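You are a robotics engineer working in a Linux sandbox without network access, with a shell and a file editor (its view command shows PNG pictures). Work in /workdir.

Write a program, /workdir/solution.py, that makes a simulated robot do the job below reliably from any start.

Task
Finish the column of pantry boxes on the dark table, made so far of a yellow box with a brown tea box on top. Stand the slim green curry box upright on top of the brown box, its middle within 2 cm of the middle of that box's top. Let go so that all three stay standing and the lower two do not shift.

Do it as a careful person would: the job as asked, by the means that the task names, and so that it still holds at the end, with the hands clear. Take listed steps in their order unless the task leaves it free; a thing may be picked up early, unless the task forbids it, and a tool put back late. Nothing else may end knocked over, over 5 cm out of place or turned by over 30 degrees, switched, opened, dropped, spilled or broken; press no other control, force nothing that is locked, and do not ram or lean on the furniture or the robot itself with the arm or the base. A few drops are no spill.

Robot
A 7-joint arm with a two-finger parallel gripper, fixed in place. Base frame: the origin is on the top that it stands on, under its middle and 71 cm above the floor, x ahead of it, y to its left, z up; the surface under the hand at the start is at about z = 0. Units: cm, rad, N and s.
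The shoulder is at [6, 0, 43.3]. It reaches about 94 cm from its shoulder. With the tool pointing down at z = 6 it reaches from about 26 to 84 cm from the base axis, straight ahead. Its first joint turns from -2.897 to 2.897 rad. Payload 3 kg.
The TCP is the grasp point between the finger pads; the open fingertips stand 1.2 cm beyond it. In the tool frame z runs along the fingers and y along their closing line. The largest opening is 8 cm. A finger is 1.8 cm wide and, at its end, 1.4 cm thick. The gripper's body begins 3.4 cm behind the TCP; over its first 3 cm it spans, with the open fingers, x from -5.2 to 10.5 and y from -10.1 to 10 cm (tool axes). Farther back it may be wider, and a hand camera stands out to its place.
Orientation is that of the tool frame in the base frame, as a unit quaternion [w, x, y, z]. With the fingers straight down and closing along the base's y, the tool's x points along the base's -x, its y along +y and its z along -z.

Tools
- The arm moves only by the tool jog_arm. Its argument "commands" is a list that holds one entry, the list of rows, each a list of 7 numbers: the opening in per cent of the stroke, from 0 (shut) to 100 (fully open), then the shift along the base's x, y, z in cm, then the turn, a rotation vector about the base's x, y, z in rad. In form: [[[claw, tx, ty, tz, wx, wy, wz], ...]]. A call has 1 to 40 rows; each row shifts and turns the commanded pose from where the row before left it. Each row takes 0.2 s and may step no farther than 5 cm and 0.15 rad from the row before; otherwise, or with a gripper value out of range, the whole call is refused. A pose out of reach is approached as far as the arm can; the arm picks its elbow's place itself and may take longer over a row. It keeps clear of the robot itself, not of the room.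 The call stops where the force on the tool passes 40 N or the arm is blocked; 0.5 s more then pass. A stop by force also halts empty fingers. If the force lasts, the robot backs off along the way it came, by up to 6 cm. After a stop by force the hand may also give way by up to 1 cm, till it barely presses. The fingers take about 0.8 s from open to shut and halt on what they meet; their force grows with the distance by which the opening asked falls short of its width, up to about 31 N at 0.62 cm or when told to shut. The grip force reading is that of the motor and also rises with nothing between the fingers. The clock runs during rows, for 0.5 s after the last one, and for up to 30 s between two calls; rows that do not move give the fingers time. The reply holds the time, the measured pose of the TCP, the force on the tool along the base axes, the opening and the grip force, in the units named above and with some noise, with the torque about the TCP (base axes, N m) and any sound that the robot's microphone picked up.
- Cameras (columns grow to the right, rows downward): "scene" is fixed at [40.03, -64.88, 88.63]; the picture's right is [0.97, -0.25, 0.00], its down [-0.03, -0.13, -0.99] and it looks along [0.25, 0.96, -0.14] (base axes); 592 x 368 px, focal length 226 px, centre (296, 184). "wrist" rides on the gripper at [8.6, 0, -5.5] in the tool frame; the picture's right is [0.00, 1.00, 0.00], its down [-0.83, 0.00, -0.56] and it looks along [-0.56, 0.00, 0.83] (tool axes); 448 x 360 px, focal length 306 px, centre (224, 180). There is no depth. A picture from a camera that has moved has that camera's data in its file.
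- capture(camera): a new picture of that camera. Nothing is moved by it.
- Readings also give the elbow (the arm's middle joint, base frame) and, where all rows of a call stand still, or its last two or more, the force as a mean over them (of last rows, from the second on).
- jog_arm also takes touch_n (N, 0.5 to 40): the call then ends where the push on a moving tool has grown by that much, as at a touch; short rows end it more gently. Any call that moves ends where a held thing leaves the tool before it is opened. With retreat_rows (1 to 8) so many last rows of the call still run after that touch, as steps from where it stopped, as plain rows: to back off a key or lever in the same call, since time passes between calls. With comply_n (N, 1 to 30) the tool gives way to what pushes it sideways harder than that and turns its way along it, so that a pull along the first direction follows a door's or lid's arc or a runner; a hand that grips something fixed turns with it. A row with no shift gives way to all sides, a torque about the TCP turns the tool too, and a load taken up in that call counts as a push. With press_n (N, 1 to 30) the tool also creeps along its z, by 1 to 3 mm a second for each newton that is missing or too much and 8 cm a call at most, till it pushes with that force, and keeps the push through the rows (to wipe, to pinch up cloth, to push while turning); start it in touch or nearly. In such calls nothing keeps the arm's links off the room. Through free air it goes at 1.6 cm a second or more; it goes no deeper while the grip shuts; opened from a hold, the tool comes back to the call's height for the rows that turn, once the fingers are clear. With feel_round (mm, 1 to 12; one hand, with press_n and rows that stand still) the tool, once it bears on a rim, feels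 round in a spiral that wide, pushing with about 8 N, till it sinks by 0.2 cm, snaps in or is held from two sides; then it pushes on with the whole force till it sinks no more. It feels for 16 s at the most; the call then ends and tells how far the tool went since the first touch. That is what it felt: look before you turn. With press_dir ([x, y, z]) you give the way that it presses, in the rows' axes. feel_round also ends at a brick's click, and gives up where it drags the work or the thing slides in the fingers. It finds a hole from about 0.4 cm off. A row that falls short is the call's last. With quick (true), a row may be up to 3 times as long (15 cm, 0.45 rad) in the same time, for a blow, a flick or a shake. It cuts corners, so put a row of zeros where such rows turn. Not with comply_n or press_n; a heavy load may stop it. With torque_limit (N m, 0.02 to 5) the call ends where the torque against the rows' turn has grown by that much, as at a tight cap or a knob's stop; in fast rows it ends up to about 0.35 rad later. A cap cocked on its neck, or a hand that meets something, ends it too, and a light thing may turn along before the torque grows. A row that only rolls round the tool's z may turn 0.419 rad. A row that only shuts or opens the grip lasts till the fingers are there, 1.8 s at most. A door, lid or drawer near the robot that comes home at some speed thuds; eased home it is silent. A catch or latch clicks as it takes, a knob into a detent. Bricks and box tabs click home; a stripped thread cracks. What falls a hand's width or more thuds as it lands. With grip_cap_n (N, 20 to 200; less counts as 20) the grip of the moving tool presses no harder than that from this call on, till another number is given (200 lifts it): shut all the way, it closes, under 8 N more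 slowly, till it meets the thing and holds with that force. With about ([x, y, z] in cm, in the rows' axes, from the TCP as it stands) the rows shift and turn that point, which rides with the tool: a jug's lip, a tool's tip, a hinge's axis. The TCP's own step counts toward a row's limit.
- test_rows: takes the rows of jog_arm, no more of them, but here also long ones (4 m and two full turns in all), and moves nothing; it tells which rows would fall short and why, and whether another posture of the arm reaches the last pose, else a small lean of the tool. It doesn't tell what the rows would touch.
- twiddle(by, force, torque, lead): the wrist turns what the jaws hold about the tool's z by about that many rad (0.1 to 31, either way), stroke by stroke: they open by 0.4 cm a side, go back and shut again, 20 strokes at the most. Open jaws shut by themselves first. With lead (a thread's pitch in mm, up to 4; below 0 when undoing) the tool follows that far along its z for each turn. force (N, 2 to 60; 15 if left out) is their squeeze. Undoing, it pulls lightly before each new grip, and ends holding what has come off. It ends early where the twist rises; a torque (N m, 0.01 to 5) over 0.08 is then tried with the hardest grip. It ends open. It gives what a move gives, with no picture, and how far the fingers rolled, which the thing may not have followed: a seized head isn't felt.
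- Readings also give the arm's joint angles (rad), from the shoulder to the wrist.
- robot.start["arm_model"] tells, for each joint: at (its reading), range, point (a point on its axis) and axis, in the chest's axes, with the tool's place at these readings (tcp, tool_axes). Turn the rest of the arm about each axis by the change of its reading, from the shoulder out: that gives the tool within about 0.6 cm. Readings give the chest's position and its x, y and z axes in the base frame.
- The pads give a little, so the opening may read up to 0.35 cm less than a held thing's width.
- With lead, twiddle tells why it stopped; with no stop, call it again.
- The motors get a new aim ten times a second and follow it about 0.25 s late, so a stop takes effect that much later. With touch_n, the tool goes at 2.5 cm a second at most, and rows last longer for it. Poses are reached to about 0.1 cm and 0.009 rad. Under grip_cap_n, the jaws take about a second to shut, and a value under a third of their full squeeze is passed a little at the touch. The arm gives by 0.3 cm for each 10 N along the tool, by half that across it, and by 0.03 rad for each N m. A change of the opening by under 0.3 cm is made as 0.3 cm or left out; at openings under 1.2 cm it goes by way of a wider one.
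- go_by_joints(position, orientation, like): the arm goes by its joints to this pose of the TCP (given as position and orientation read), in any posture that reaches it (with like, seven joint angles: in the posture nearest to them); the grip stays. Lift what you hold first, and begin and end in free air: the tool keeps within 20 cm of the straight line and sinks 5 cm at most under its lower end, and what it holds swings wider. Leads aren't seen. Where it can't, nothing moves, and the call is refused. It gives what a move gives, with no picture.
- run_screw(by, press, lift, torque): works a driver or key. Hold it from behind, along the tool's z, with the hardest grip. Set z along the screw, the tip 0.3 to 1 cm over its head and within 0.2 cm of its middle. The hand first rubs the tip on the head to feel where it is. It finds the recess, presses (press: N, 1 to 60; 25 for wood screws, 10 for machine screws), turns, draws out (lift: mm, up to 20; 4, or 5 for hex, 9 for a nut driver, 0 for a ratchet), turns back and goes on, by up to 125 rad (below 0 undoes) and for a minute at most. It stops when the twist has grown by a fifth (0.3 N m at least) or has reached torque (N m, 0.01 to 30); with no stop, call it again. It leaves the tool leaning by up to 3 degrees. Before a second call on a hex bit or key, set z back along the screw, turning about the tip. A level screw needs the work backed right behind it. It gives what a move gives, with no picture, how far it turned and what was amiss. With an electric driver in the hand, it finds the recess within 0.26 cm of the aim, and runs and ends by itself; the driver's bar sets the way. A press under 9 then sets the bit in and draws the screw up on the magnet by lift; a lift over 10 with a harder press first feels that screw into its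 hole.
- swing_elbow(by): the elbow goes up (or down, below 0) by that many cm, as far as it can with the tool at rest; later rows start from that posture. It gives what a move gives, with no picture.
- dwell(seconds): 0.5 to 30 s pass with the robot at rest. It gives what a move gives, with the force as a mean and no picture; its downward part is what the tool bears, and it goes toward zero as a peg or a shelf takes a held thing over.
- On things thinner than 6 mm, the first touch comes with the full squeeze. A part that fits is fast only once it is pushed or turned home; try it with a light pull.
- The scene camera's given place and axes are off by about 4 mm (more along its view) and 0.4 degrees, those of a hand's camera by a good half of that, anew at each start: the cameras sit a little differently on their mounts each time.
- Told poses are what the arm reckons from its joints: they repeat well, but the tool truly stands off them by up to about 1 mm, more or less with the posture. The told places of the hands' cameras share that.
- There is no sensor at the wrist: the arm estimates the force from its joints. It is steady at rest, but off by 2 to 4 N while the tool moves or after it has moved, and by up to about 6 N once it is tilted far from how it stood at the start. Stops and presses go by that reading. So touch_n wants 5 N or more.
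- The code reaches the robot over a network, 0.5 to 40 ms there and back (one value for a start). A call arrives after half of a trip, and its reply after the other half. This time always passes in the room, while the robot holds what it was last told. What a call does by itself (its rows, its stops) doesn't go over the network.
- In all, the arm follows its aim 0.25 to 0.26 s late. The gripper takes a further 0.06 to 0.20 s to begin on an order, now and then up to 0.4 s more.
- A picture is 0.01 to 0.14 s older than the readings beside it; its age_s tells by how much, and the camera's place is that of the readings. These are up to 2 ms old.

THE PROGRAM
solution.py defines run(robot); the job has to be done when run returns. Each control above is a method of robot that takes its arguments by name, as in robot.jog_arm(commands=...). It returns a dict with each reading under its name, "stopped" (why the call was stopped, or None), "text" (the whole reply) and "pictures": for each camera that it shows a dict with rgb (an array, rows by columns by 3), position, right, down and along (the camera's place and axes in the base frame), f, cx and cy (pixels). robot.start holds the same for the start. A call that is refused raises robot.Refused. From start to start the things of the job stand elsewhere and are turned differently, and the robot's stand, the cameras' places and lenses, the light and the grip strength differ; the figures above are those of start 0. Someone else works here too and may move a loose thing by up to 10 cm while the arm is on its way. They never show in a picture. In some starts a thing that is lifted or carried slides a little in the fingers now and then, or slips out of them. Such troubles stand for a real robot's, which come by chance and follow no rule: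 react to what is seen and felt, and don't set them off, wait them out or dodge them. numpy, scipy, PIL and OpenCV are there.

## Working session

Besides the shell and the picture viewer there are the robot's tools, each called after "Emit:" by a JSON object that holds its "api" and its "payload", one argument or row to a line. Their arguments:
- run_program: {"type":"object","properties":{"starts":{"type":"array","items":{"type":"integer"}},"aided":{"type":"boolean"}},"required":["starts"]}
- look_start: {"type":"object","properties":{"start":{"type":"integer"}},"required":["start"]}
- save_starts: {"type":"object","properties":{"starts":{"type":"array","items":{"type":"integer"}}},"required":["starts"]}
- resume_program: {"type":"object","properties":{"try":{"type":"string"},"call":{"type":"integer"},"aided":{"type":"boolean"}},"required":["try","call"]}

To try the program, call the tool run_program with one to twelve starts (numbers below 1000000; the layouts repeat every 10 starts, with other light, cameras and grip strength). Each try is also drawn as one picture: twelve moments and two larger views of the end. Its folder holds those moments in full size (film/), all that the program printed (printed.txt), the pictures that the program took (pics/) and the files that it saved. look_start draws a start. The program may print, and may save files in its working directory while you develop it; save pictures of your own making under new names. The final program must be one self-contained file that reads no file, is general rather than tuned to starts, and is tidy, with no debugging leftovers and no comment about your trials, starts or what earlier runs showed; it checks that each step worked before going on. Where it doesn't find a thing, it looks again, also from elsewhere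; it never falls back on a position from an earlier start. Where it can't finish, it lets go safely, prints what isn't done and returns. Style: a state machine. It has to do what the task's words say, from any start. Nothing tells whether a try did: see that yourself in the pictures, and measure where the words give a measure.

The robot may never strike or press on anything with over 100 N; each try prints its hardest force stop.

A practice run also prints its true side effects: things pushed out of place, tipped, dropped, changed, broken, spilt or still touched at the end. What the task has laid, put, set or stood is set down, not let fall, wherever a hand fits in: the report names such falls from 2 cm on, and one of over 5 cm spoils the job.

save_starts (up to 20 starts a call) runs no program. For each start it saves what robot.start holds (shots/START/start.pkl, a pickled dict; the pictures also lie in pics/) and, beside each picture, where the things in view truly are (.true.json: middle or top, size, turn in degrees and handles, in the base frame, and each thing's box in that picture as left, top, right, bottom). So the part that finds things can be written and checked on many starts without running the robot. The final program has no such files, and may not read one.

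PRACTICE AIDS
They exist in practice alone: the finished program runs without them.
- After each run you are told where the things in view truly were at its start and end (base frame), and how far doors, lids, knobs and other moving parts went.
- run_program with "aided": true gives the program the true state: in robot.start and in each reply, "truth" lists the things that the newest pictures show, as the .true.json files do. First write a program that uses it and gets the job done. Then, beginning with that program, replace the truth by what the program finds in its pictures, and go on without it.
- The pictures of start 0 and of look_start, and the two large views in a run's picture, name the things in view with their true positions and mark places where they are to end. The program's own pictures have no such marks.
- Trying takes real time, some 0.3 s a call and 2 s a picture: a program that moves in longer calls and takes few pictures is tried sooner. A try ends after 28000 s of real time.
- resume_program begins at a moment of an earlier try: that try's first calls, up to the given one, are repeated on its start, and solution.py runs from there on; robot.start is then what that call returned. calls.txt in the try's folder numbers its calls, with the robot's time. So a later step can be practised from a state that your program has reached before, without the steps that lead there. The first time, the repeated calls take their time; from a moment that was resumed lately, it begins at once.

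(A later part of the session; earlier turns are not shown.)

Emit:
{"api": "run_program", "payload": {
  "starts": [19],
  "aided": true
}}

```text
start 19: the program ran to its end; ended at 12 s after 11 calls; force stops 0; side effects: none; picture: runs/003_start19/film.png
truly, at the start (base frame, cm): curry roux box middle [31.1, 68.0, 8.0], turned 180.0 degrees; roasted tea box middle [30.0, 50.0, 21.0], turned 180.0 degrees
truly, at the end (base frame, cm): curry roux box middle [31.1, 68.0, 8.0], turned 180.0 degrees; roasted tea box middle [30.0, 50.0, 21.0], turned 180.0 degrees
67, 0.297, 1.463, -1.864]
elbow: [17.31, 10.29, 72.18]
joints allow a turn about the tool's z of: [4.014, -1.745]
chest position: [-0.0, -0.03, 43.29]
chest axes: [[1.0, 0.0, 0.0], [0.0, 1.0, 0.0], [0.0, 0.0, 1.0]]
['stopped', 'text', 'clock', 'position', 'orientation', 'wrist_force', 'mean force', 'moment', 'finger_gap', 'finger_force', 'joint angles', 'elbow', "joints allow a turn about the tool's z of", 'chest position', 'chest axes', 'truth', 'pictures'] []
clock: 9.5
position: [38.03, 52.05, 52.0]
orientation: [-0.112, 0.958, 0.202, -0.173]
wrist_force: [1.1, 0.5, -0.6]
mean force: [1.13, 0.7, -0.5]
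moment: [-0.07, 0.12, -0.16]
finger_gap: 8.0
finger_force: 0.0
joint angles: [0.442, 0.257, 0.522, 1.562, 0.276, 1.466, -2.646]
elbow: [17.73, 10.11, 72.1]
joints allow a turn about the tool's z of: [4.712, -1.047]
chest position: [-0.0, -0.03, 43.29]
chest axes: [[1.0, 0.0, 0.0], [0.0, 1.0, 0.0], [0.0, 0.0, 1.0]]
['stopped', 'text', 'clock', 'position', 'orientation', 'wrist_force', 'mean force', 'moment', 'finger_gap', 'finger_force', 'joint angles', 'elbow', "joints allow a turn about the tool's z of", 'chest position', 'chest axes', 'truth', 'pictures'] []
clock: 11.7
position: [37.95, 51.94, 52.02]
orientation: [-0.171, 0.809, 0.55, -0.116]
wrist_force: [0.4, 0.4, -1.3]
mean force: [0.46, 0.58, -0.64]
moment: [-0.01, 0.12, 0.04]
finger_gap: 8.0
finger_force: 0.0
joint angles: [0.368, 0.26, 0.604, 1.573, 0.262, 1.457, -3.416]
elbow: [18.0, 9.69, 72.09]
joints allow a turn about the tool's z of: [5.585, -0.175]
chest position: [-0.0, -0.03, 43.29]
chest axes: [[1.0, 0.0, 0.0], [0.0, 1.0, 0.0], [0.0, 0.0, 1.0]]
['stopped', 'text', 'clock', 'position', 'orientation', 'wrist_force', 'mean force', 'moment', 'finger_gap', 'finger_force', 'joint angles', 'elbow', "joints allow a turn about the tool's z of", 'chest position', 'chest axes', 'truth', 'pictures'] []
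taken
{'stopped': None, 'text': 'would fall short: row 2 (row 2: the arm is stretched; short by 38.9 cm and 0.0 rad; no clear posture reaches the last pose from here)', 'would fall short': 'row 2 (row 2: the arm is stretched; short by 38.9 cm and 0.0 rad; no clear posture reaches the last pose from here)', 'truth': [{'name': 'curry roux box', 'centre': [31.1, 68.0, 8.0], 'size': [8.0, 2.8, 16.0], 'yaw': 180.0, 'tilt': 0, 'foot_top_z': [0.0, 16.0]}, {'name': 'roasted tea box', 'centre': [30.0, 50.0, 21.0], 'size': [7.5, 6.0, 12.0], 'yaw': 180.0, 'tilt': 0, 'foot_top_z': [15.0, 27.0]}], 'pictures': {}}
```

```bash
cd /workdir; ls -R runs/003_start19; cat runs/003_start19/calls.txt | cut -c1-200; cat > dev/hand.py <<'E'
import pickle,cv2,numpy as np,glob
from scipy.spatial.transform import Rotation as Rot
out=pickle.load(open(glob.glob('runs/003_start19/**/hand.pkl',recursive=True)[0],'rb'))
print(out[0][1].keys())
ims=[]
for i in (0,2,4):
    c,x,r=out[i]; P=x['pictures']['scene']
    q=r['orientation']; R=Rot.from_quat([q[1],q[2],q[3],q[0]]).as_matrix(); p=np.array(r['position'])
    S=18
    u,v=np.meshgrid(np.arange(-16,16,1/S),np.arange(-30,4,1/S))
    X=p+(R[:,0] if i!=2 else R[:,1])*u[...,None]+R[:,2]*v[...,None]
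    D=X-P['position']; zc=D@P['along']
    mx=P['cx']+P['f']*(D@P['right'])/zc-.5; my=P['cy']+P['f']*(D@P['down'])/zc-.5
    im=cv2.remap(P['rgb'][...,::-1].copy(),mx.astype('f4'),my.astype('f4'),cv2.INTER_CUBIC)
    for k in range(-15,16,5):
        cv2.line(im,((k+16)*S,0),((k+16)*S,2000),(0,0,255),1); cv2.putText(im,str(k),((k+16)*S,12),0,.5,(0,255,255))
    for k in range(-25,4,5):
        cv2.line(im,(0,(k+30)*S),(2000,(k+30)*S),(0,0,255),1); cv2.putText(im,str(k),(0,(k+30)*S),0,.5,(0,255,255))
    print(np.linalg.norm(p-P['position']), R.T@(P['position']-p))
    ims.append(im)
cv2.imwrite('dev/z.png',np.hstack(ims))
E
python3 dev/hand.py
```

```text
runs/003_start19:
calls.txt
film
film.png
hand.pkl
pics
printed.txt
solution.py

runs/003_start19/film:
00_0s.png
01_3s.png
02_3s.png
03_5s.png
04_5s.png
05_7s.png
06_7s.png
07_10s.png
08_10s.png
09_12s.png
10_12s.png
11_12s.png

runs/003_start19/pics:
000_scene.json
000_scene.png
000_wrist.json
000_wrist.png
002_scene.json
002_scene.png
004_scene.json
004_scene.png
006_scene.json
006_scene.png
008_scene.json
008_scene.png
010_scene.json
010_scene.png
1 3.0 s jog_arm
2 3.0 s capture
3 5.1 s jog_arm
4 5.2 s capture
5 7.3 s jog_arm
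6 7.3 s capture
7 9.5 s jog_arm
8 9.5 s capture
9 11.7 s jog_arm
10 11.7 s capture
11 11.7 s test_rows
dict_keys(['stopped', 'text', 'taken', 'truth', 'pictures'])
40.898129541581724 [-0.10240951 40.6317531  -4.65909352]
40.9256459936798 [-40.64231467   0.25653343  -4.80051544]
40.891609163739204 [  0.04530931 -40.64348802  -4.49761363]
```

View /workdir/dev/z.png

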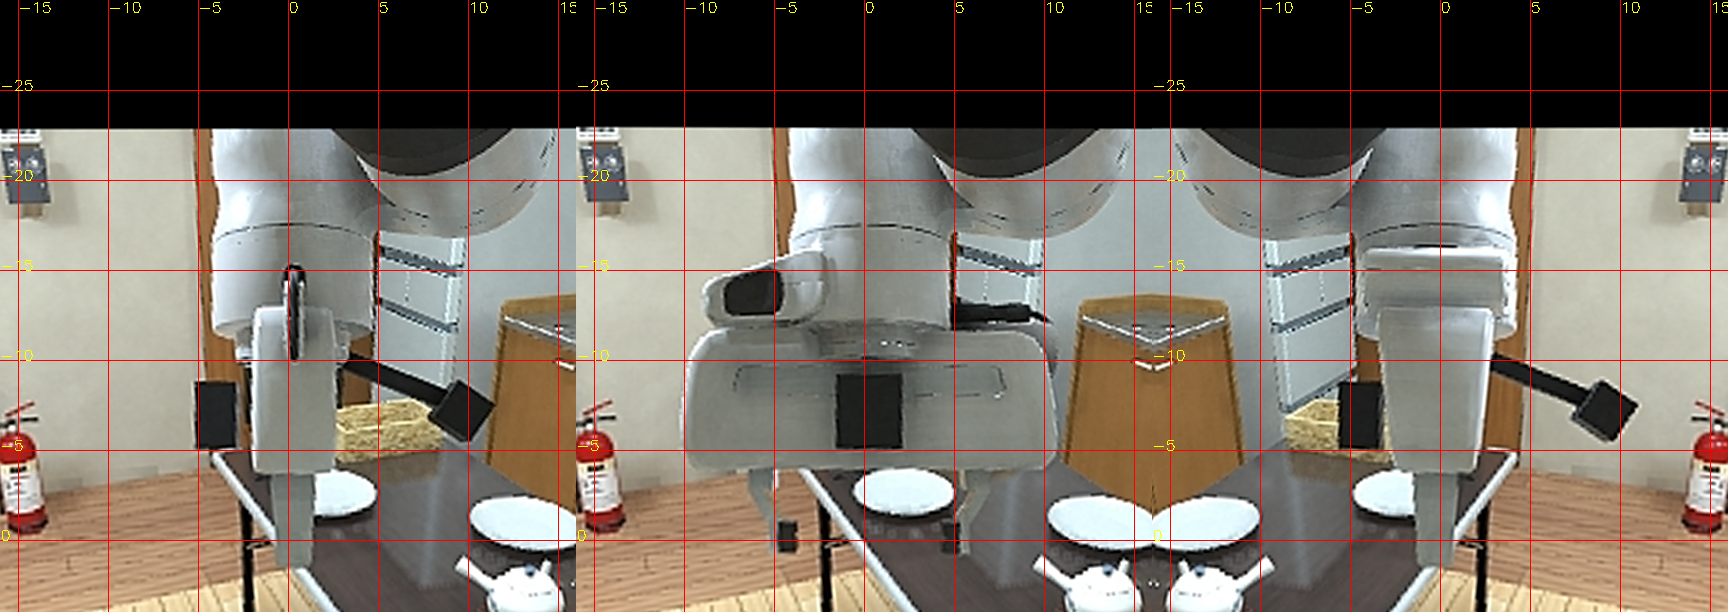

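```bash
cd /workdir; cat > solution.py <<'E'
import numpy as np, pickle
from scipy.spatial.transform import Rotation as Rot

def pose(r):
    q=r['orientation']; return np.array(r['position']), Rot.from_quat([q[1],q[2],q[3],q[0]]).as_matrix()
def rows(p0,R0,p1,R1,claw):
    rv=Rot.from_matrix(R1@R0.T).as_rotvec(); d=np.array(p1)-p0
    n=int(max(1,np.ceil(np.linalg.norm(d)/4),np.ceil(np.linalg.norm(rv)/0.14)))
    return [[claw,*map(float,d/n),*map(float,rv/n)] for _ in range(n)]
DOWN=np.diag([-1.,1,-1])
def look(target,dist,az,off):
    # optical axis `off` degrees from straight down, heading az
    R=Rot.from_euler('yz',[34-off,az],degrees=True).as_matrix()@DOWN
    along=R@np.array([-.56,0,.83])
    return np.array(target)-dist*along-R@np.array([8.6,0,-5.5]),R
def run(robot):
    r=robot.start
    out=[('start',r,r)]
    T={t['name']:np.array(t['centre']) for t in r['truth'] if 'box' in t['name'] and t['centre'][2]<40}
    def go(p,R,claw=100):
        nonlocal r
        r=robot.jog_arm(commands=[rows(*pose(r),p,R,claw)+[[claw,0,0,0,0,0,0]]*2])
        print(r['clock'],r['stopped'],np.round(np.array(r['position'])-p,2),r['joint angles'])
    def cap(n,c='wrist'):
        x=robot.capture(camera=c); out.append((n,x,r))
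        for t in x['truth']:
            if 'box' in t['name'] and t['centre'][2]<40: T[t['name']]=np.array(t['centre'])
        print(n,[(t['name'],t['centre'],t['yaw']) for t in x['truth'] if 'box' in t['name']])
    g=lambda:T['curry roux box']; b=lambda:T['roasted tea box']
    mid=(g()+b())/2; mid[2]=12
    go(*look(mid,52,0,25)); cap('over')
    go(*look(mid,50,60,20)); cap('over2')
    go(*look(b()+[0,0,3],30,30,10)); cap('brown')
    go(*look(b()+[0,0,0],34,0,40)); cap('brown2')
    go(*look(g()+[0,0,6],34,0,25)); cap('green')
    go(*look(g()+[0,0,6],34,-20,5)); cap('green2')
    cap('scene','scene')
    pickle.dump(out,open('data.pkl','wb'))
E
```

```text
(no output)
```

Emit:
{"api": "run_program", "payload": {
  "starts": [20,21,22,23,24,25,26,27,28,29],
  "aided": true
}}

```text
start 20: the program ran to its end; ended at 13 s after 13 calls; force stops 0; side effects: none; picture: runs/004_start20/film.png
truly, at the start (base frame, cm): curry roux box middle [12.0, 65.2, 8.0], turned 180.0 degrees; roasted tea box middle [25.0, 50.0, 21.0], turned 180.0 degrees; hot water unlock key middle [-21.2, 70.8, 24.3], slid to -0.0 (shut 0.0, open 0.2); rice cooker start key middle [-18.6, 45.2, 16.8], slid to -0.0 (shut 0.0, open 0.2); hot water key middle [-21.2, 75.2, 24.3], slid to -0.0 (shut 0.0, open 0.2); hot water pot lid middle [-34.3, 73.0, 25.5], turned to -0.0 degrees (shut 0.0, open 85.0); rice cooker lid middle [-31.9, 40.0, 18.4], turned to -0.0 degrees (shut 0.0, open 88.0); rice cooker cancel key middle [-18.6, 34.8, 16.8], slid to -0.0 (shut 0.0, open 0.2)
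truly, at the end (base frame, cm): curry roux box middle [12.0, 65.2, 8.0], turned 180.0 degrees; roasted tea box middle [25.0, 50.0, 21.0], turned 180.0 degrees; barley tea box middle [25.0, 50.0, 7.5], turned 180.0 degrees; hot water unlock key middle [-21.2, 70.8, 24.3], slid to -0.0 (shut 0.0, open 0.2); hot water key middle [-21.2, 75.2, 24.3], slid to -0.0 (shut 0.0, open 0.2); folded dumpling skin middle [2.5, 65.0, 0.4], turned 90.0 degrees; dumpling press middle [1.8, 77.0, 0.9], turned 90.0 degrees; rice ball mould middle [-3.2, 53.0, 2.0], turned 90.0 degrees; dumpling press leaf middle [-3.6, 77.0, 1.1], turned to -0.0 degrees (shut 0.0, open 180.0); rice cooker start key middle [-18.6, 45.2, 16.8], slid to -0.0 (shut 0.0, open 0.2); cooked rice portion middle [-12.0, 64.0, 2.5], turned 90.0 degrees; rice ball plunger middle [1.7, 43.1, 2.5], turned 90.0 degrees
truly, parts that move: hot water unlock key slides from 0 (shut) to 2 (open) mm: -0 at the start, -0 to -0 on the way, -0 at the end; rice cooker start key slides from 0 (shut) to 2 (open) mm: -0 at the start, -0 to -0 on the way, -0 at the end; hot water key slides from 0 (shut) to 2 (open) mm: -0 at the start, -0 to -0 on the way, -0 at the end; hot water pot lid turns from 0 (shut) to 85 (open) degrees: -0 at the start, -0 to -0 on the way, -0 at the end; rice cooker lid turns from 0 (shut) to 88 (open) degrees: -0 at the start, -0 to -0 on the way, -0 at the end; rice cooker cancel key slides from 0 (shut) to 2 (open) mm: -0 at the start, -0 to -0 on the way, -0 at the end; dumpling press leaf turns from 0 (shut) to 180 (open) degrees: -0 at the start, -0 to -0 on the way, -0 at the end
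2.4 None [0.01 0.02 0.04] [1.841, 0.044, -0.295, 1.782, 0.175, 1.323, 1.501]
over [('curry roux box', [12.0, 65.2, 8.0], 180.0), ('roasted tea box', [25.0, 50.0, 21.0], 180.0)]
5.0 None [-0.07 -0.02  0.02] [1.721, -0.066, -0.323, 1.887, 0.063, 1.548, 0.351]
over2 [('curry roux box', [12.0, 65.2, 8.0], 180.0), ('roasted tea box', [25.0, 50.0, 21.0], 180.0)]
6.7 None [-0.07 -0.07 -0.06] [1.52, 0.187, -0.438, 1.765, 0.291, 1.576, 0.497]
brown [('curry roux box', [12.0, 65.2, 8.0], 180.0), ('roasted tea box', [25.0, 50.0, 21.0], 180.0), ('barley tea box', [25.0, 50.0, 7.5], 180.0)]
8.9 None [0.06 0.02 0.05] [1.679, -0.131, -0.197, 2.238, -0.152, 1.025, 1.564]
brown2 [('curry roux box', [12.0, 65.2, 8.0], 180.0), ('roasted tea box', [25.0, 50.0, 21.0], 180.0), ('barley tea box', [25.0, 50.0, 7.5], 180.0)]
10.9 None [ 0.01  0.01 -0.05] [1.723, 0.375, -0.204, 1.698, 0.258, 1.105, 1.412]
green [('curry roux box', [12.0, 65.2, 8.0], 180.0), ('roasted tea box', [25.0, 50.0, 21.0], 180.0), ('barley tea box', [25.0, 50.0, 7.5], 180.0)]
12.7 None [0.01 0.05 0.01] [1.508, 0.332, -0.195, 1.782, 0.656, 1.079, 1.339]
green2 [('curry roux box', [12.0, 65.2, 8.0], 180.0), ('roasted tea box', [25.0, 50.0, 21.0], 180.0), ('barley tea box', [25.0, 50.0, 7.5], 180.0)]
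scene [('curry roux box', [12.0, 65.2, 8.0], 180.0), ('roasted tea box', [25.0, 50.0, 21.0], 180.0), ('barley tea box', [25.0, 50.0, 7.5], 180.0)]

start 21: the program ran to its end; ended at 12 s after 13 calls; force stops 0; side effects: none; picture: runs/004_start21/film.png
truly, at the start (base frame, cm): curry roux box middle [21.9, 56.7, 8.0], turned 180.0 degrees; roasted tea box middle [30.0, 50.0, 21.0], turned 180.0 degrees
truly, at the end (base frame, cm): curry roux box middle [21.9, 56.7, 8.0], turned 180.0 degrees; roasted tea box middle [30.0, 50.0, 21.0], turned 180.0 degrees; barley tea box middle [30.0, 50.0, 7.5], turned 180.0 degrees; rice ball mould middle [1.8, 53.0, 2.0], turned 90.0 degrees; folded dumpling skin middle [7.5, 65.0, 0.4], turned 90.0 degrees; rice ball plunger middle [6.7, 43.1, 2.5], turned 90.0 degrees
truly, parts that move: dumpling press leaf turns from 0 (shut) to 180 (open) degrees: -0 at the start, -0 to -0 on the way, -0 at the end
2.4 None [-0.05  0.01 -0.02] [1.094, -0.072, 0.309, 1.909, 0.185, 1.332, 1.351]
over [('curry roux box', [21.9, 56.7, 8.0], 180.0), ('roasted tea box', [30.0, 50.0, 21.0], 180.0)]
4.9 None [-0.   -0.04 -0.03] [1.026, -0.133, 0.192, 1.96, 0.061, 1.552, 0.162]
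over2 [('curry roux box', [21.9, 56.7, 8.0], 180.0), ('roasted tea box', [30.0, 50.0, 21.0], 180.0)]
6.6 None [0.01 0.03 0.02] [0.935, 0.251, 0.122, 1.655, 0.18, 1.604, 0.506]
brown [('curry roux box', [21.9, 56.7, 8.0], 180.0), ('roasted tea box', [30.0, 50.0, 21.0], 180.0), ('barley tea box', [30.0, 50.0, 7.5], 180.0)]
8.8 None [-0.05 -0.05  0.02] [1.086, -0.117, 0.288, 2.222, -0.086, 1.007, 1.415]
brown2 [('curry roux box', [21.9, 56.7, 8.0], 180.0), ('roasted tea box', [30.0, 50.0, 21.0], 180.0), ('barley tea box', [30.0, 50.0, 7.5], 180.0)]
10.3 None [ 0.02 -0.02 -0.  ] [1.082, 0.154, 0.3, 2.012, 0.124, 1.021, 1.307]
green [('curry roux box', [21.9, 56.7, 8.0], 180.0), ('roasted tea box', [30.0, 50.0, 21.0], 180.0), ('barley tea box', [30.0, 50.0, 7.5], 180.0)]
12.0 None [0.01 0.07 0.07] [0.984, 0.195, 0.155, 1.957, 0.539, 1.105, 1.211]
green2 [('curry roux box', [21.9, 56.7, 8.0], 180.0), ('roasted tea box', [30.0, 50.0, 21.0], 180.0), ('barley tea box', [30.0, 50.0, 7.5], 180.0)]
scene [('curry roux box', [21.9, 56.7, 8.0], 180.0), ('roasted tea box', [30.0, 50.0, 21.0], 180.0), ('barley tea box', [30.0, 50.0, 7.5], 180.0)]

start 22: the program ran to its end; ended at 15 s after 13 calls; force stops 0; side effects: none; picture: runs/004_start22/film.png
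truly, at the start (base frame, cm): curry roux box middle [26.1, 74.9, 8.0], turned 180.0 degrees; roasted tea box middle [30.0, 50.0, 21.0], turned 180.0 degrees
truly, at the end (base frame, cm): curry roux box middle [26.1, 74.9, 8.0], turned 180.0 degrees; roasted tea box middle [30.0, 50.0, 21.0], turned 180.0 degrees; barley tea box middle [30.0, 50.0, 7.5], turned 180.0 degrees; dumpling press middle [6.8, 77.0, 0.9], turned 90.0 degrees; folded dumpling skin middle [7.5, 65.0, 0.4], turned 90.0 degrees
3.8 None [0.01 0.05 0.  ] [0.862, 0.278, 0.632, 1.527, -0.01, 1.4, 1.477]
over [('curry roux box', [26.1, 74.9, 8.0], 180.0), ('roasted tea box', [30.0, 50.0, 21.0], 180.0)]
6.3 None [ 0.04 -0.02 -0.01] [0.651, 0.209, 0.667, 1.592, -0.065, 1.623, 0.283]
over2 [('curry roux box', [26.1, 74.9, 8.0], 180.0), ('roasted tea box', [30.0, 50.0, 21.0], 180.0), ('barley tea box', [30.0, 50.0, 7.5], 180.0)]
8.1 None [ 0.03 -0.04 -0.04] [0.557, 0.281, 0.552, 1.665, 0.087, 1.585, 0.581]
brown [('curry roux box', [26.1, 74.9, 8.0], 180.0), ('roasted tea box', [30.0, 50.0, 21.0], 180.0), ('barley tea box', [30.0, 50.0, 7.5], 180.0)]
10.3 None [-0.07 -0.02  0.08] [0.672, -0.141, 0.689, 2.217, -0.014, 1.012, 1.36]
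brown2 [('curry roux box', [26.1, 74.9, 8.0], 180.0), ('roasted tea box', [30.0, 50.0, 21.0], 180.0), ('barley tea box', [30.0, 50.0, 7.5], 180.0)]
12.7 None [-0.01  0.01  0.01] [1.037, 0.89, 0.604, 0.967, -0.307, 1.408, 1.506]
green [('curry roux box', [26.1, 74.9, 8.0], 180.0), ('roasted tea box', [30.0, 50.0, 21.0], 180.0), ('barley tea box', [30.0, 50.0, 7.5], 180.0)]
14.6 None [0.08 0.01 0.02] [0.831, 0.956, 0.668, 0.923, -0.03, 1.365, 1.607]
green2 [('curry roux box', [26.1, 74.9, 8.0], 180.0), ('roasted tea box', [30.0, 50.0, 21.0], 180.0), ('barley tea box', [30.0, 50.0, 7.5], 180.0)]
scene [('curry roux box', [26.1, 74.9, 8.0], 180.0), ('roasted tea box', [30.0, 50.0, 21.0], 180.0), ('barley tea box', [30.0, 50.0, 7.5], 180.0)]

start 23: the program ran to its end; ended at 12 s after 13 calls; force stops 0; side effects: none; picture: runs/004_start23/film.png
truly, at the start (base frame, cm): curry roux box middle [22.7, 62.3, 8.0], turned 180.0 degrees; roasted tea box middle [30.0, 50.0, 21.0], turned 180.0 degrees
truly, at the end (base frame, cm): curry roux box middle [22.7, 62.3, 8.0], turned 180.0 degrees; roasted tea box middle [30.0, 50.0, 21.0], turned 180.0 degrees; barley tea box middle [30.0, 50.0, 7.5], turned 180.0 degrees; folded dumpling skin middle [7.5, 65.0, 0.4], turned 90.0 degrees; rice ball mould middle [1.8, 53.0, 2.0], turned 90.0 degrees; hot water unlock key middle [-16.2, 70.8, 24.3], slid to -0.0 (shut 0.0, open 0.2)
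truly, parts that move: hot water unlock key slides from 0 (shut) to 2 (open) mm: -0 at the start, -0 to -0 on the way, -0 at the end; hot water key slides from 0 (shut) to 2 (open) mm: -0 at the start, -0 to -0 on the way, -0 at the end; rice cooker start key slides from 0 (shut) to 2 (open) mm: -0 at the start, -0 to -0 on the way, -0 at the end; rice cooker cancel key slides from 0 (shut) to 2 (open) mm: -0 at the start, -0 to -0 on the way, -0 at the end; dumpling press leaf turns from 0 (shut) to 180 (open) degrees: -0 at the start, -0 to -0 on the way, -0 at the end
2.1 None [ 0.05  0.03 -0.07] [1.016, 0.024, 0.403, 1.801, 0.148, 1.346, 1.379]
over [('curry roux box', [22.7, 62.3, 8.0], 180.0), ('roasted tea box', [30.0, 50.0, 21.0], 180.0)]
4.7 None [-0.04  0.02  0.02] [0.913, -0.044, 0.319, 1.861, 0.061, 1.566, 0.182]
over2 [('curry roux box', [22.7, 62.3, 8.0], 180.0), ('roasted tea box', [30.0, 50.0, 21.0], 180.0)]
6.4 None [ 0.01 -0.07  0.05] [0.831, 0.251, 0.239, 1.66, 0.157, 1.599, 0.52]
brown [('curry roux box', [22.7, 62.3, 8.0], 180.0), ('roasted tea box', [30.0, 50.0, 21.0], 180.0), ('barley tea box', [30.0, 50.0, 7.5], 180.0)]
8.6 None [-0.07  0.04  0.05] [0.976, -0.117, 0.396, 2.218, -0.072, 1.009, 1.405]
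brown2 [('curry roux box', [22.7, 62.3, 8.0], 180.0), ('roasted tea box', [30.0, 50.0, 21.0], 180.0), ('barley tea box', [30.0, 50.0, 7.5], 180.0)]
10.3 None [-0.02 -0.05 -0.11] [1.059, 0.326, 0.349, 1.789, 0.054, 1.073, 1.37]
green [('curry roux box', [22.7, 62.3, 8.0], 180.0), ('roasted tea box', [30.0, 50.0, 21.0], 180.0), ('barley tea box', [30.0, 50.0, 7.5], 180.0)]
12.0 None [0.08 0.04 0.1 ] [0.859, 0.367, 0.337, 1.744, 0.431, 1.114, 1.323]
green2 [('curry roux box', [22.7, 62.3, 8.0], 180.0), ('roasted tea box', [30.0, 50.0, 21.0], 180.0), ('barley tea box', [30.0, 50.0, 7.5], 180.0)]
scene [('curry roux box', [22.7, 62.3, 8.0], 180.0), ('roasted tea box', [30.0, 50.0, 21.0], 180.0), ('barley tea box', [30.0, 50.0, 7.5], 180.0)]

start 24: the program ran to its end; ended at 4 s after 13 calls; force stops 0; side effects: none; picture: runs/004_start24/film.png
truly, at the start (base frame, cm): curry roux box middle [19.5, 64.5, 8.0], turned 180.0 degrees; roasted tea box middle [30.0, 50.0, 21.0], turned 180.0 degrees; sencha tin middle [-30.7, 50.7, 78.5], turned 81.0 degrees; sencha tin middle [-30.7, 59.1, 78.5], turned 66.0 degrees; sencha tin middle [-39.2, 50.7, 78.5], turned 99.0 degrees
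truly, at the end (base frame, cm): curry roux box middle [19.5, 64.5, 8.0], turned 180.0 degrees; roasted tea box middle [30.0, 50.0, 21.0], turned 180.0 degrees; sencha tin middle [-30.7, 50.7, 78.5], turned 81.0 degrees; sencha tin middle [-30.7, 59.1, 78.5], turned 66.0 degrees; sencha tin middle [-39.2, 50.7, 78.5], turned 99.0 degrees
0.8 None [-16.31 -23.13   5.76] [0.564, -1.093, 0.754, 2.206, 0.684, 1.826, 1.171]
over [('curry roux box', [19.5, 64.5, 8.0], 180.0), ('roasted tea box', [30.0, 50.0, 21.0], 180.0)]
1.5 None [-25.64 -14.39   6.55] [0.565, -1.093, 0.752, 2.208, 0.686, 1.826, 1.171]
over2 [('curry roux box', [19.5, 64.5, 8.0], 180.0), ('roasted tea box', [30.0, 50.0, 21.0], 180.0)]
2.2 None [-36.3  -16.1   13.11] [0.565, -1.093, 0.752, 2.208, 0.684, 1.826, 1.171]
brown [('curry roux box', [19.5, 64.5, 8.0], 180.0), ('roasted tea box', [30.0, 50.0, 21.0], 180.0)]
3.0 None [-23.19 -15.9   15.67] [0.565, -1.093, 0.752, 2.208, 0.684, 1.826, 1.171]
brown2 [('curry roux box', [19.5, 64.5, 8.0], 180.0), ('roasted tea box', [30.0, 50.0, 21.0], 180.0)]
3.7 None [-18.59 -30.3   20.02] [0.562, -1.091, 0.756, 2.208, 0.686, 1.822, 1.169]
green [('curry roux box', [19.5, 64.5, 8.0], 180.0), ('roasted tea box', [30.0, 50.0, 21.0], 180.0)]
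4.4 None [-27.13 -29.67  19.16] [0.564, -1.091, 0.756, 2.208, 0.686, 1.822, 1.169]
green2 [('curry roux box', [19.5, 64.5, 8.0], 180.0), ('roasted tea box', [30.0, 50.0, 21.0], 180.0)]
scene [('curry roux box', [19.5, 64.5, 8.0], 180.0), ('roasted tea box', [30.0, 50.0, 21.0], 180.0)]

start 25: the program ran to its end; ended at 13 s after 13 calls; force stops 0; side effects: none; picture: runs/004_start25/film.png
truly, at the start (base frame, cm): curry roux box middle [18.6, 67.2, 8.0], turned 180.0 degrees; roasted tea box middle [25.0, 50.0, 21.0], turned 180.0 degrees
truly, at the end (base frame, cm): curry roux box middle [18.6, 67.2, 8.0], turned 180.0 degrees; roasted tea box middle [25.0, 50.0, 21.0], turned 180.0 degrees; barley tea box middle [25.0, 50.0, 7.5], turned 180.0 degrees; folded dumpling skin middle [2.5, 65.0, 0.4], turned 90.0 degrees; dumpling press middle [1.8, 77.0, 0.9], turned 90.0 degrees
3.4 None [-0.08 -0.02 -0.02] [0.848, 0.099, 0.681, 1.737, 0.098, 1.337, 1.501]
over [('curry roux box', [18.6, 67.2, 8.0], 180.0), ('roasted tea box', [25.0, 50.0, 21.0], 180.0)]
5.9 None [ 0.06  0.06 -0.03] [0.714, -0.007, 0.613, 1.819, 0.075, 1.567, 0.276]
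over2 [('curry roux box', [18.6, 67.2, 8.0], 180.0), ('roasted tea box', [25.0, 50.0, 21.0], 180.0), ('barley tea box', [25.0, 50.0, 7.5], 180.0)]
7.6 None [ 0.01 -0.03 -0.04] [0.639, 0.194, 0.518, 1.77, 0.15, 1.543, 0.609]
brown [('curry roux box', [18.6, 67.2, 8.0], 180.0), ('roasted tea box', [25.0, 50.0, 21.0], 180.0), ('barley tea box', [25.0, 50.0, 7.5], 180.0)]
9.8 None [-0.04 -0.05  0.07] [0.754, -0.171, 0.702, 2.241, -0.002, 1.018, 1.452]
brown2 [('curry roux box', [18.6, 67.2, 8.0], 180.0), ('roasted tea box', [25.0, 50.0, 21.0], 180.0), ('barley tea box', [25.0, 50.0, 7.5], 180.0)]
11.7 None [ 0.08  0.01 -0.05] [0.913, 0.527, 0.653, 1.588, -0.166, 1.136, 1.566]
green [('curry roux box', [18.6, 67.2, 8.0], 180.0), ('roasted tea box', [25.0, 50.0, 21.0], 180.0), ('barley tea box', [25.0, 50.0, 7.5], 180.0)]
13.4 None [-0.01  0.04  0.04] [0.675, 0.543, 0.695, 1.618, 0.194, 1.07, 1.545]
green2 [('curry roux box', [18.6, 67.2, 8.0], 180.0), ('roasted tea box', [25.0, 50.0, 21.0], 180.0), ('barley tea box', [25.0, 50.0, 7.5], 180.0)]
scene [('curry roux box', [18.6, 67.2, 8.0], 180.0), ('roasted tea box', [25.0, 50.0, 21.0], 180.0), ('barley tea box', [25.0, 50.0, 7.5], 180.0)]

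start 26: the program ran to its end; ended at 13 s after 13 calls; force stops 0; side effects: none; picture: runs/004_start26/film.png
truly, at the start (base frame, cm): curry roux box middle [18.8, 60.9, 8.0], turned 180.0 degrees; roasted tea box middle [30.0, 50.0, 21.0], turned 180.0 degrees
truly, at the end (base frame, cm): curry roux box middle [18.8, 60.9, 8.0], turned 180.0 degrees; roasted tea box middle [30.0, 50.0, 21.0], turned 180.0 degrees; barley tea box middle [30.0, 50.0, 7.5], turned 180.0 degrees; folded dumpling skin middle [7.5, 65.0, 0.4], turned 90.0 degrees; rice ball mould middle [1.8, 53.0, 2.0], turned 90.0 degrees; rice ball plunger middle [6.7, 43.1, 2.5], turned 90.0 degrees; dumpling press middle [6.8, 77.0, 0.9], turned 90.0 degrees
truly, parts that move: dumpling press leaf turns from 0 (shut) to 180 (open) degrees: -0 at the start, -0 to -0 on the way, -0 at the end
3.0 None [-0.03  0.   -0.03] [1.103, -0.012, 0.342, 1.845, 0.162, 1.33, 1.401]
over [('curry roux box', [18.8, 60.9, 8.0], 180.0), ('roasted tea box', [30.0, 50.0, 21.0], 180.0)]
5.5 None [ 0.03  0.05 -0.  ] [1.012, -0.082, 0.248, 1.904, 0.068, 1.557, 0.204]
over2 [('curry roux box', [18.8, 60.9, 8.0], 180.0), ('roasted tea box', [30.0, 50.0, 21.0], 180.0)]
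7.2 None [ 0.04  0.01 -0.07] [0.97, 0.251, 0.082, 1.655, 0.188, 1.604, 0.504]
brown [('curry roux box', [18.8, 60.9, 8.0], 180.0), ('roasted tea box', [30.0, 50.0, 21.0], 180.0), ('barley tea box', [30.0, 50.0, 7.5], 180.0)]
9.4 None [-0.06 -0.1   0.08] [1.122, -0.115, 0.251, 2.222, -0.084, 1.009, 1.412]
brown2 [('curry roux box', [18.8, 60.9, 8.0], 180.0), ('roasted tea box', [30.0, 50.0, 21.0], 180.0), ('barley tea box', [30.0, 50.0, 7.5], 180.0)]
11.1 None [-0.02  0.07 -0.02] [1.15, 0.264, 0.307, 1.868, 0.082, 1.045, 1.407]
green [('curry roux box', [18.8, 60.9, 8.0], 180.0), ('roasted tea box', [30.0, 50.0, 21.0], 180.0), ('barley tea box', [30.0, 50.0, 7.5], 180.0)]
12.9 None [ 0.12 -0.07  0.09] [0.948, 0.272, 0.281, 1.871, 0.499, 1.065, 1.309]
green2 [('curry roux box', [18.8, 60.9, 8.0], 180.0), ('roasted tea box', [30.0, 50.0, 21.0], 180.0), ('barley tea box', [30.0, 50.0, 7.5], 180.0)]
scene [('curry roux box', [18.8, 60.9, 8.0], 180.0), ('roasted tea box', [30.0, 50.0, 21.0], 180.0), ('barley tea box', [30.0, 50.0, 7.5], 180.0)]

start 27: the program ran to its end; ended at 14 s after 13 calls; force stops 0; side effects: none; picture: runs/004_start27/film.png
truly, at the start (base frame, cm): curry roux box middle [25.5, 61.5, 8.0], turned 180.0 degrees; roasted tea box middle [25.0, 50.0, 21.0], turned 180.0 degrees
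truly, at the end (base frame, cm): curry roux box middle [25.5, 61.5, 8.0], turned 180.0 degrees; roasted tea box middle [25.0, 50.0, 21.0], turned 180.0 degrees; barley tea box middle [25.0, 50.0, 7.5], turned 180.0 degrees
3.5 None [-0.09 -0.06 -0.04] [0.48, 0.0, 0.953, 1.829, 0.162, 1.337, 1.395]
over [('curry roux box', [25.5, 61.5, 8.0], 180.0), ('roasted tea box', [25.0, 50.0, 21.0], 180.0)]
6.1 None [0.01 0.02 0.03] [0.419, -0.096, 0.803, 1.887, 0.11, 1.564, 0.147]
over2 [('curry roux box', [25.5, 61.5, 8.0], 180.0), ('roasted tea box', [25.0, 50.0, 21.0], 180.0), ('barley tea box', [25.0, 50.0, 7.5], 180.0)]
7.9 None [ 0.1   0.03 -0.06] [0.422, 0.234, 0.761, 1.765, 0.096, 1.541, 0.658]
brown [('curry roux box', [25.5, 61.5, 8.0], 180.0), ('roasted tea box', [25.0, 50.0, 21.0], 180.0), ('barley tea box', [25.0, 50.0, 7.5], 180.0)]
10.0 None [-0.05 -0.04  0.03] [0.513, -0.218, 0.929, 2.238, 0.08, 1.023, 1.386]
brown2 [('curry roux box', [25.5, 61.5, 8.0], 180.0), ('roasted tea box', [25.0, 50.0, 21.0], 180.0), ('barley tea box', [25.0, 50.0, 7.5], 180.0)]
11.8 None [ 0.05  0.03 -0.  ] [0.562, 0.445, 0.876, 1.785, -0.211, 1.098, 1.487]
green [('curry roux box', [25.5, 61.5, 8.0], 180.0), ('roasted tea box', [25.0, 50.0, 21.0], 180.0), ('barley tea box', [25.0, 50.0, 7.5], 180.0)]
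13.5 None [-0.    0.    0.04] [0.332, 0.534, 0.922, 1.738, 0.103, 1.08, 1.487]
green2 [('curry roux box', [25.5, 61.5, 8.0], 180.0), ('roasted tea box', [25.0, 50.0, 21.0], 180.0), ('barley tea box', [25.0, 50.0, 7.5], 180.0)]
scene [('curry roux box', [25.5, 61.5, 8.0], 180.0), ('roasted tea box', [25.0, 50.0, 21.0], 180.0), ('barley tea box', [25.0, 50.0, 7.5], 180.0)]

start 28: the program ran to its end; ended at 12 s after 13 calls; force stops 0; side effects: none; picture: runs/004_start28/film.png
truly, at the start (base frame, cm): curry roux box middle [21.8, 68.7, 8.0], turned 180.0 degrees; roasted tea box middle [30.0, 50.0, 21.0], turned 180.0 degrees; barley tea box middle [30.0, 50.0, 7.5], turned 180.0 degrees
truly, at the end (base frame, cm): curry roux box middle [21.8, 68.7, 8.0], turned 180.0 degrees; roasted tea box middle [30.0, 50.0, 21.0], turned 180.0 degrees; barley tea box middle [30.0, 50.0, 7.5], turned 180.0 degrees; folded dumpling skin middle [7.5, 65.0, 0.4], turned 90.0 degrees; dumpling press middle [6.8, 77.0, 0.9], turned 90.0 degrees; dumpling press leaf middle [1.4, 77.0, 1.1], turned to -0.0 degrees (shut 0.0, open 180.0)
truly, parts that move: dumpling press leaf turns from 0 (shut) to 180 (open) degrees: -0 at the start, -0 to -0 on the way, -0 at the end
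2.1 None [-0.03  0.07 -0.02] [1.21, 0.124, 0.236, 1.677, 0.129, 1.367, 1.419]
over [('curry roux box', [21.8, 68.7, 8.0], 180.0), ('roasted tea box', [30.0, 50.0, 21.0], 180.0)]
4.7 None [ 0.01  0.01 -0.03] [1.063, 0.051, 0.208, 1.751, 0.042, 1.581, 0.218]
over2 [('curry roux box', [21.8, 68.7, 8.0], 180.0), ('roasted tea box', [30.0, 50.0, 21.0], 180.0)]
6.5 None [ 0.03 -0.03  0.01] [0.946, 0.246, 0.108, 1.662, 0.185, 1.599, 0.503]
brown [('curry roux box', [21.8, 68.7, 8.0], 180.0), ('roasted tea box', [30.0, 50.0, 21.0], 180.0), ('barley tea box', [30.0, 50.0, 7.5], 180.0)]
8.6 None [-0.06  0.02  0.06] [1.1, -0.113, 0.274, 2.22, -0.082, 1.009, 1.414]
brown2 [('curry roux box', [21.8, 68.7, 8.0], 180.0), ('roasted tea box', [30.0, 50.0, 21.0], 180.0), ('barley tea box', [30.0, 50.0, 7.5], 180.0)]
10.6 None [ 0.02  0.04 -0.06] [1.211, 0.525, 0.243, 1.475, 0.035, 1.185, 1.408]
green [('curry roux box', [21.8, 68.7, 8.0], 180.0), ('roasted tea box', [30.0, 50.0, 21.0], 180.0), ('barley tea box', [30.0, 50.0, 7.5], 180.0)]
12.4 None [ 0.01 -0.02 -0.03] [0.986, 0.538, 0.274, 1.487, 0.401, 1.159, 1.407]
green2 [('curry roux box', [21.8, 68.7, 8.0], 180.0), ('roasted tea box', [30.0, 50.0, 21.0], 180.0), ('barley tea box', [30.0, 50.0, 7.5], 180.0)]
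scene [('curry roux box', [21.8, 68.7, 8.0], 180.0), ('roasted tea box', [30.0, 50.0, 21.0], 180.0), ('barley tea box', [30.0, 50.0, 7.5], 180.0)]

start 29: the program ran to its end; ended at 12 s after 13 calls; force stops 0; side effects: none; picture: runs/004_start29/film.png
truly, at the start (base frame, cm): curry roux box middle [31.1, 68.0, 8.0], turned 180.0 degrees; roasted tea box middle [30.0, 50.0, 21.0], turned 180.0 degrees; rice cooker start key middle [-13.6, 45.2, 16.8], slid to -0.0 (shut 0.0, open 0.2)
truly, at the end (base frame, cm): curry roux box middle [31.1, 68.0, 8.0], turned 180.0 degrees; roasted tea box middle [30.0, 50.0, 21.0], turned 180.0 degrees; barley tea box middle [30.0, 50.0, 7.5], turned 180.0 degrees
truly, parts that move: rice cooker start key slides from 0 (shut) to 2 (open) mm: -0 at the start, -0 to -0 on the way, -0 at the end; hot water unlock key slides from 0 (shut) to 2 (open) mm: -0 at the start, -0 to -0 on the way, -0 at the end; rice cooker cancel key slides from 0 (shut) to 2 (open) mm: -0 at the start, -0 to -0 on the way, -0 at the end; hot water key slides from 0 (shut) to 2 (open) mm: -0 at the start, -0 to -0 on the way, -0 at the end; dumpling press leaf turns from 0 (shut) to 180 (open) degrees: -0 at the start, -0 to -0 on the way, -0 at the end
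1.8 None [-0.01 -0.04 -0.05] [1.225, 0.136, 0.138, 1.656, 0.133, 1.388, 1.333]
over [('curry roux box', [31.1, 68.0, 8.0], 180.0), ('roasted tea box', [30.0, 50.0, 21.0], 180.0)]
4.3 None [0.07 0.03 0.05] [1.07, 0.094, 0.12, 1.691, 0.03, 1.602, 0.141]
over2 [('curry roux box', [31.1, 68.0, 8.0], 180.0), ('roasted tea box', [30.0, 50.0, 21.0], 180.0), ('barley tea box', [30.0, 50.0, 7.5], 180.0)]
6.0 None [ 0.   -0.03  0.  ] [0.995, 0.246, 0.056, 1.66, 0.19, 1.6, 0.499]
brown [('curry roux box', [31.1, 68.0, 8.0], 180.0), ('roasted tea box', [30.0, 50.0, 21.0], 180.0), ('barley tea box', [30.0, 50.0, 7.5], 180.0)]
8.2 None [-0.    0.04 -0.03] [1.15, -0.108, 0.223, 2.217, -0.091, 1.012, 1.421]
brown2 [('curry roux box', [31.1, 68.0, 8.0], 180.0), ('roasted tea box', [30.0, 50.0, 21.0], 180.0), ('barley tea box', [30.0, 50.0, 7.5], 180.0)]
10.1 None [-0.05 -0.04 -0.01] [1.161, 0.565, 0.147, 1.391, 0.075, 1.234, 1.262]
green [('curry roux box', [31.1, 68.0, 8.0], 180.0), ('roasted tea box', [30.0, 50.0, 21.0], 180.0), ('barley tea box', [30.0, 50.0, 7.5], 180.0)]
11.8 None [ 0.1  -0.04 -0.01] [0.942, 0.665, 0.18, 1.257, 0.407, 1.319, 1.316]
green2 [('curry roux box', [31.1, 68.0, 8.0], 180.0), ('roasted tea box', [30.0, 50.0, 21.0], 180.0), ('barley tea box', [30.0, 50.0, 7.5], 180.0)]
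scene [('curry roux box', [31.1, 68.0, 8.0], 180.0), ('roasted tea box', [30.0, 50.0, 21.0], 180.0), ('barley tea box', [30.0, 50.0, 7.5], 180.0)]
```

```bash
cd /workdir; python3 - <<'E'
import pickle,cv2,numpy as np
o=pickle.load(open('runs/004_start24/data.pkl','rb'))
print(o[0][2]['text']); print(o[1][2]['text']); print(o[1][2].keys())
o=pickle.load(open('runs/004_start21/data.pkl','rb'))
print([t for t in o[3][1]['truth'] if 'box' in t['name']])
rows=[]
for s in (21,25,27):
    o=pickle.load(open(f'runs/004_start{s}/data.pkl','rb'))
    rows.append(np.hstack([o[i][1]['pictures']['wrist']['rgb'][...,::-1] for i in (1,2,3,5)]))
cv2.imwrite('dev/z.png',np.vstack(rows))
E
```

```text
clock: 0.0
position: [-6.83, 32.88, 58.44]
orientation: [0.0, 0.0, 1.0, 0.0]
wrist_force: [0.0, 0.0, 0.0]
moment: [0.0, 0.0, 0.0]
finger_gap: 8.0
finger_force: 0.1
joint angles: [0.62, -1.101, 0.733, 2.218, 0.667, 1.829, 1.206]
elbow: [-17.89, -10.3, 63.0]
chest position: [-0.01, -0.01, 43.29]
chest axes: [[1.0, -0.0004, 0.0], [0.0004, 1.0, 0.0], [0.0, 0.0, 1.0]]
clock: 0.8
position: [-5.94, 34.12, 58.17]
orientation: [-0.004, 0.0, 1.0, -0.001]
wrist_force: [-0.6, -1.8, -0.6]
moment: [0.11, 0.03, 0.05]
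finger_gap: 8.0
finger_force: 0.2
joint angles: [0.564, -1.093, 0.754, 2.206, 0.684, 1.826, 1.171]
elbow: [-18.41, -8.8, 63.2]
out of reach, approached as far as the arm can: row 1 (row 1: the arm would meet the robot's body; short by 2.3 cm and 0.017 rad)
joints allow a turn about the tool's z of: [1.047, 0.0]
chest position: [-0.01, -0.01, 43.29]
chest axes: [[1.0, 0.0, 0.0], [0.0, 1.0, 0.0], [0.0, 0.0, 1.0]]
dict_keys(['stopped', 'text', 'clock', 'position', 'orientation', 'wrist_force', 'moment', 'finger_gap', 'finger_force', 'joint angles', 'elbow', 'out of reach, approached as far as the arm can', "joints allow a turn about the tool's z of", 'chest position', 'chest axes', 'truth', 'pictures'])
[{'name': 'curry roux box', 'centre': [21.9, 56.7, 8.0], 'size': [8.0, 2.8, 16.0], 'yaw': 180.0, 'tilt': 0, 'foot_top_z': [0.0, 16.0]}, {'name': 'roasted tea box', 'centre': [30.0, 50.0, 21.0], 'size': [7.5, 6.0, 12.0], 'yaw': 180.0, 'tilt': 0, 'foot_top_z': [15.0, 27.0]}, {'name': 'barley tea box', 'centre': [30.0, 50.0, 7.5], 'size': [11.0, 6.0, 15.0], 'yaw': 180.0, 'tilt': 0, 'foot_top_z': [0.0, 15.0]}]
```

View /workdir/dev/z.png

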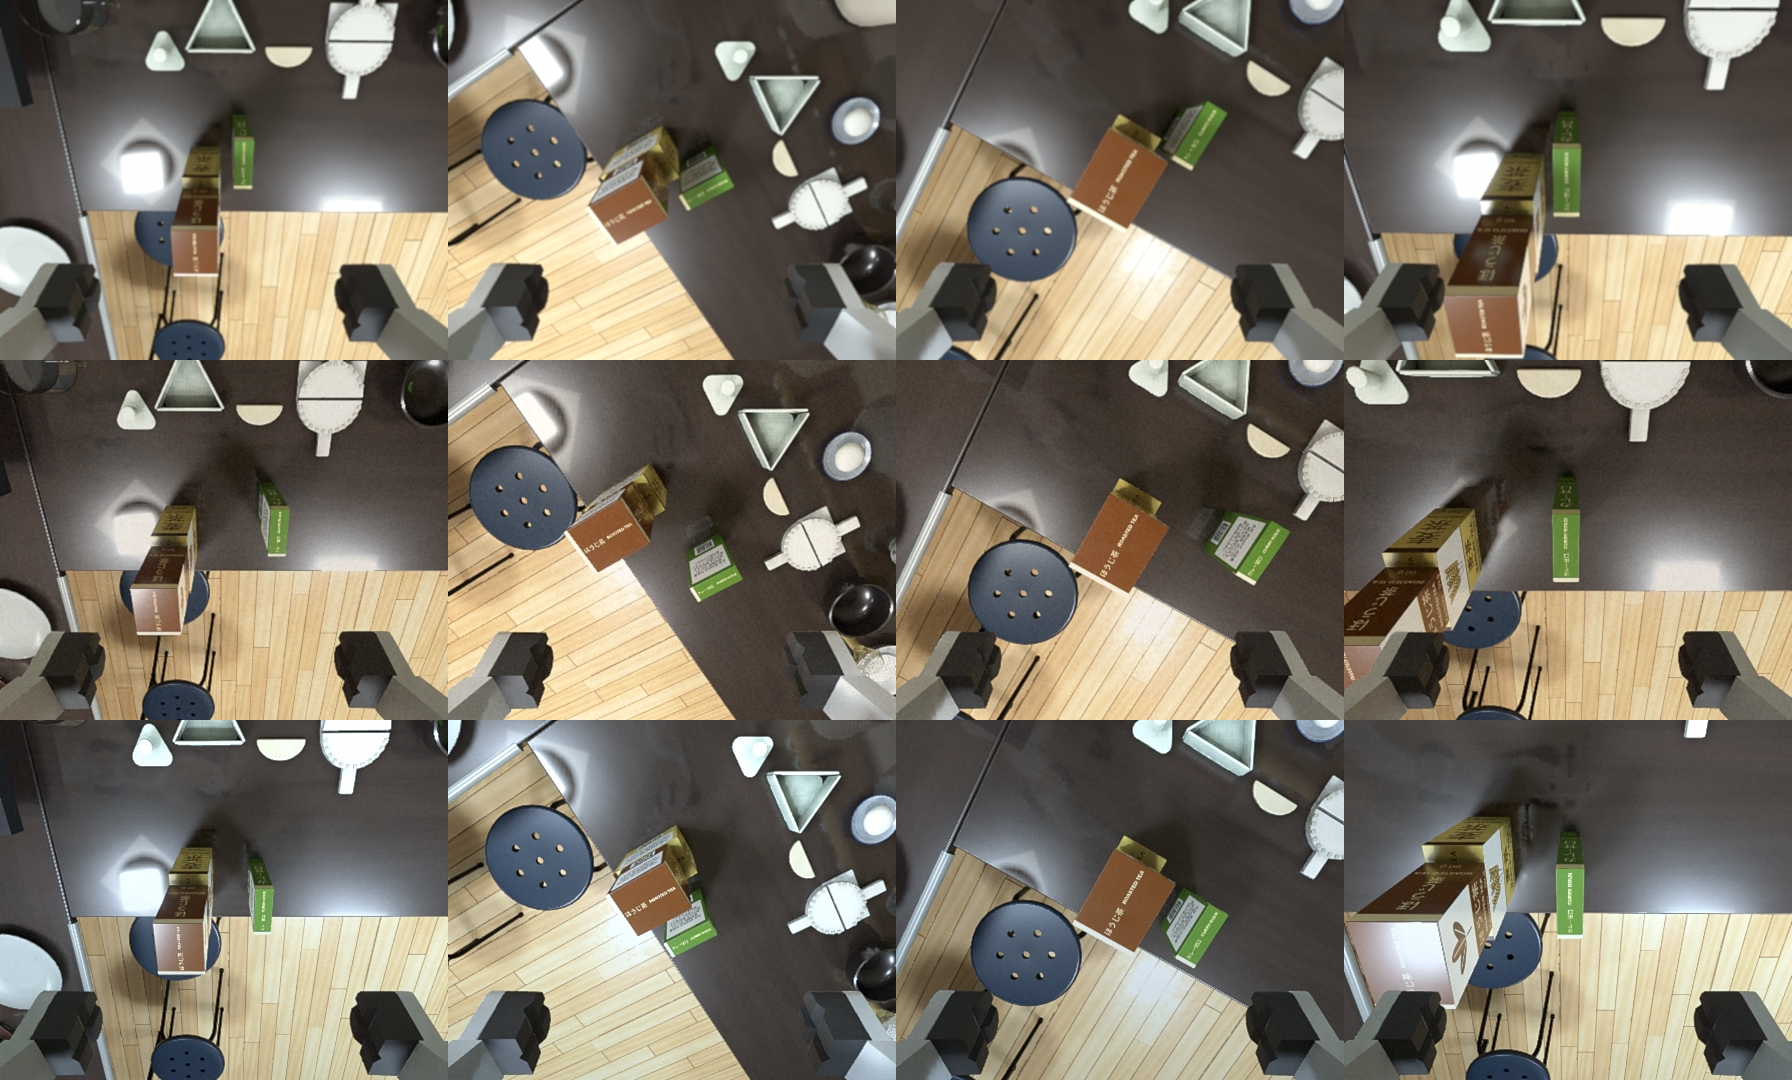

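View /workdir/runs/004_start24/film/11_4s.png

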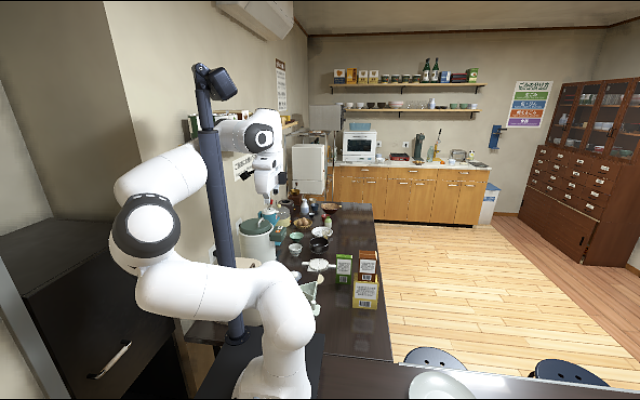

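Emit:
{"api": "save_starts", "payload": {
  "starts": [24,30,31,32,33,34,35,36,37,38,39,40,41,42,43,44,45,46,47,48]
}}

```text
shots/24: start.pkl, pics/000_scene.true.json, pics/000_wrist.true.json
shots/30: start.pkl, pics/000_scene.true.json, pics/000_wrist.true.json
shots/31: start.pkl, pics/000_scene.true.json, pics/000_wrist.true.json
shots/32: start.pkl, pics/000_scene.true.json, pics/000_wrist.true.json
shots/33: start.pkl, pics/000_scene.true.json, pics/000_wrist.true.json
shots/34: start.pkl, pics/000_scene.true.json, pics/000_wrist.true.json
shots/35: start.pkl, pics/000_scene.true.json, pics/000_wrist.true.json
shots/36: start.pkl, pics/000_scene.true.json, pics/000_wrist.true.json
shots/37: start.pkl, pics/000_scene.true.json, pics/000_wrist.true.json
shots/38: start.pkl, pics/000_scene.true.json, pics/000_wrist.true.json
shots/39: start.pkl, pics/000_scene.true.json, pics/000_wrist.true.json
shots/40: start.pkl, pics/000_scene.true.json, pics/000_wrist.true.json
shots/41: start.pkl, pics/000_scene.true.json, pics/000_wrist.true.json
shots/42: start.pkl, pics/000_scene.true.json, pics/000_wrist.true.json
shots/43: start.pkl, pics/000_scene.true.json, pics/000_wrist.true.json
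shots/44: start.pkl, pics/000_scene.true.json, pics/000_wrist.true.json
shots/45: start.pkl, pics/000_scene.true.json, pics/000_wrist.true.json
shots/46: start.pkl, pics/000_scene.true.json, pics/000_wrist.true.json
shots/47: start.pkl, pics/000_scene.true.json, pics/000_wrist.true.json
shots/48: start.pkl, pics/000_scene.true.json, pics/000_wrist.true.json
```

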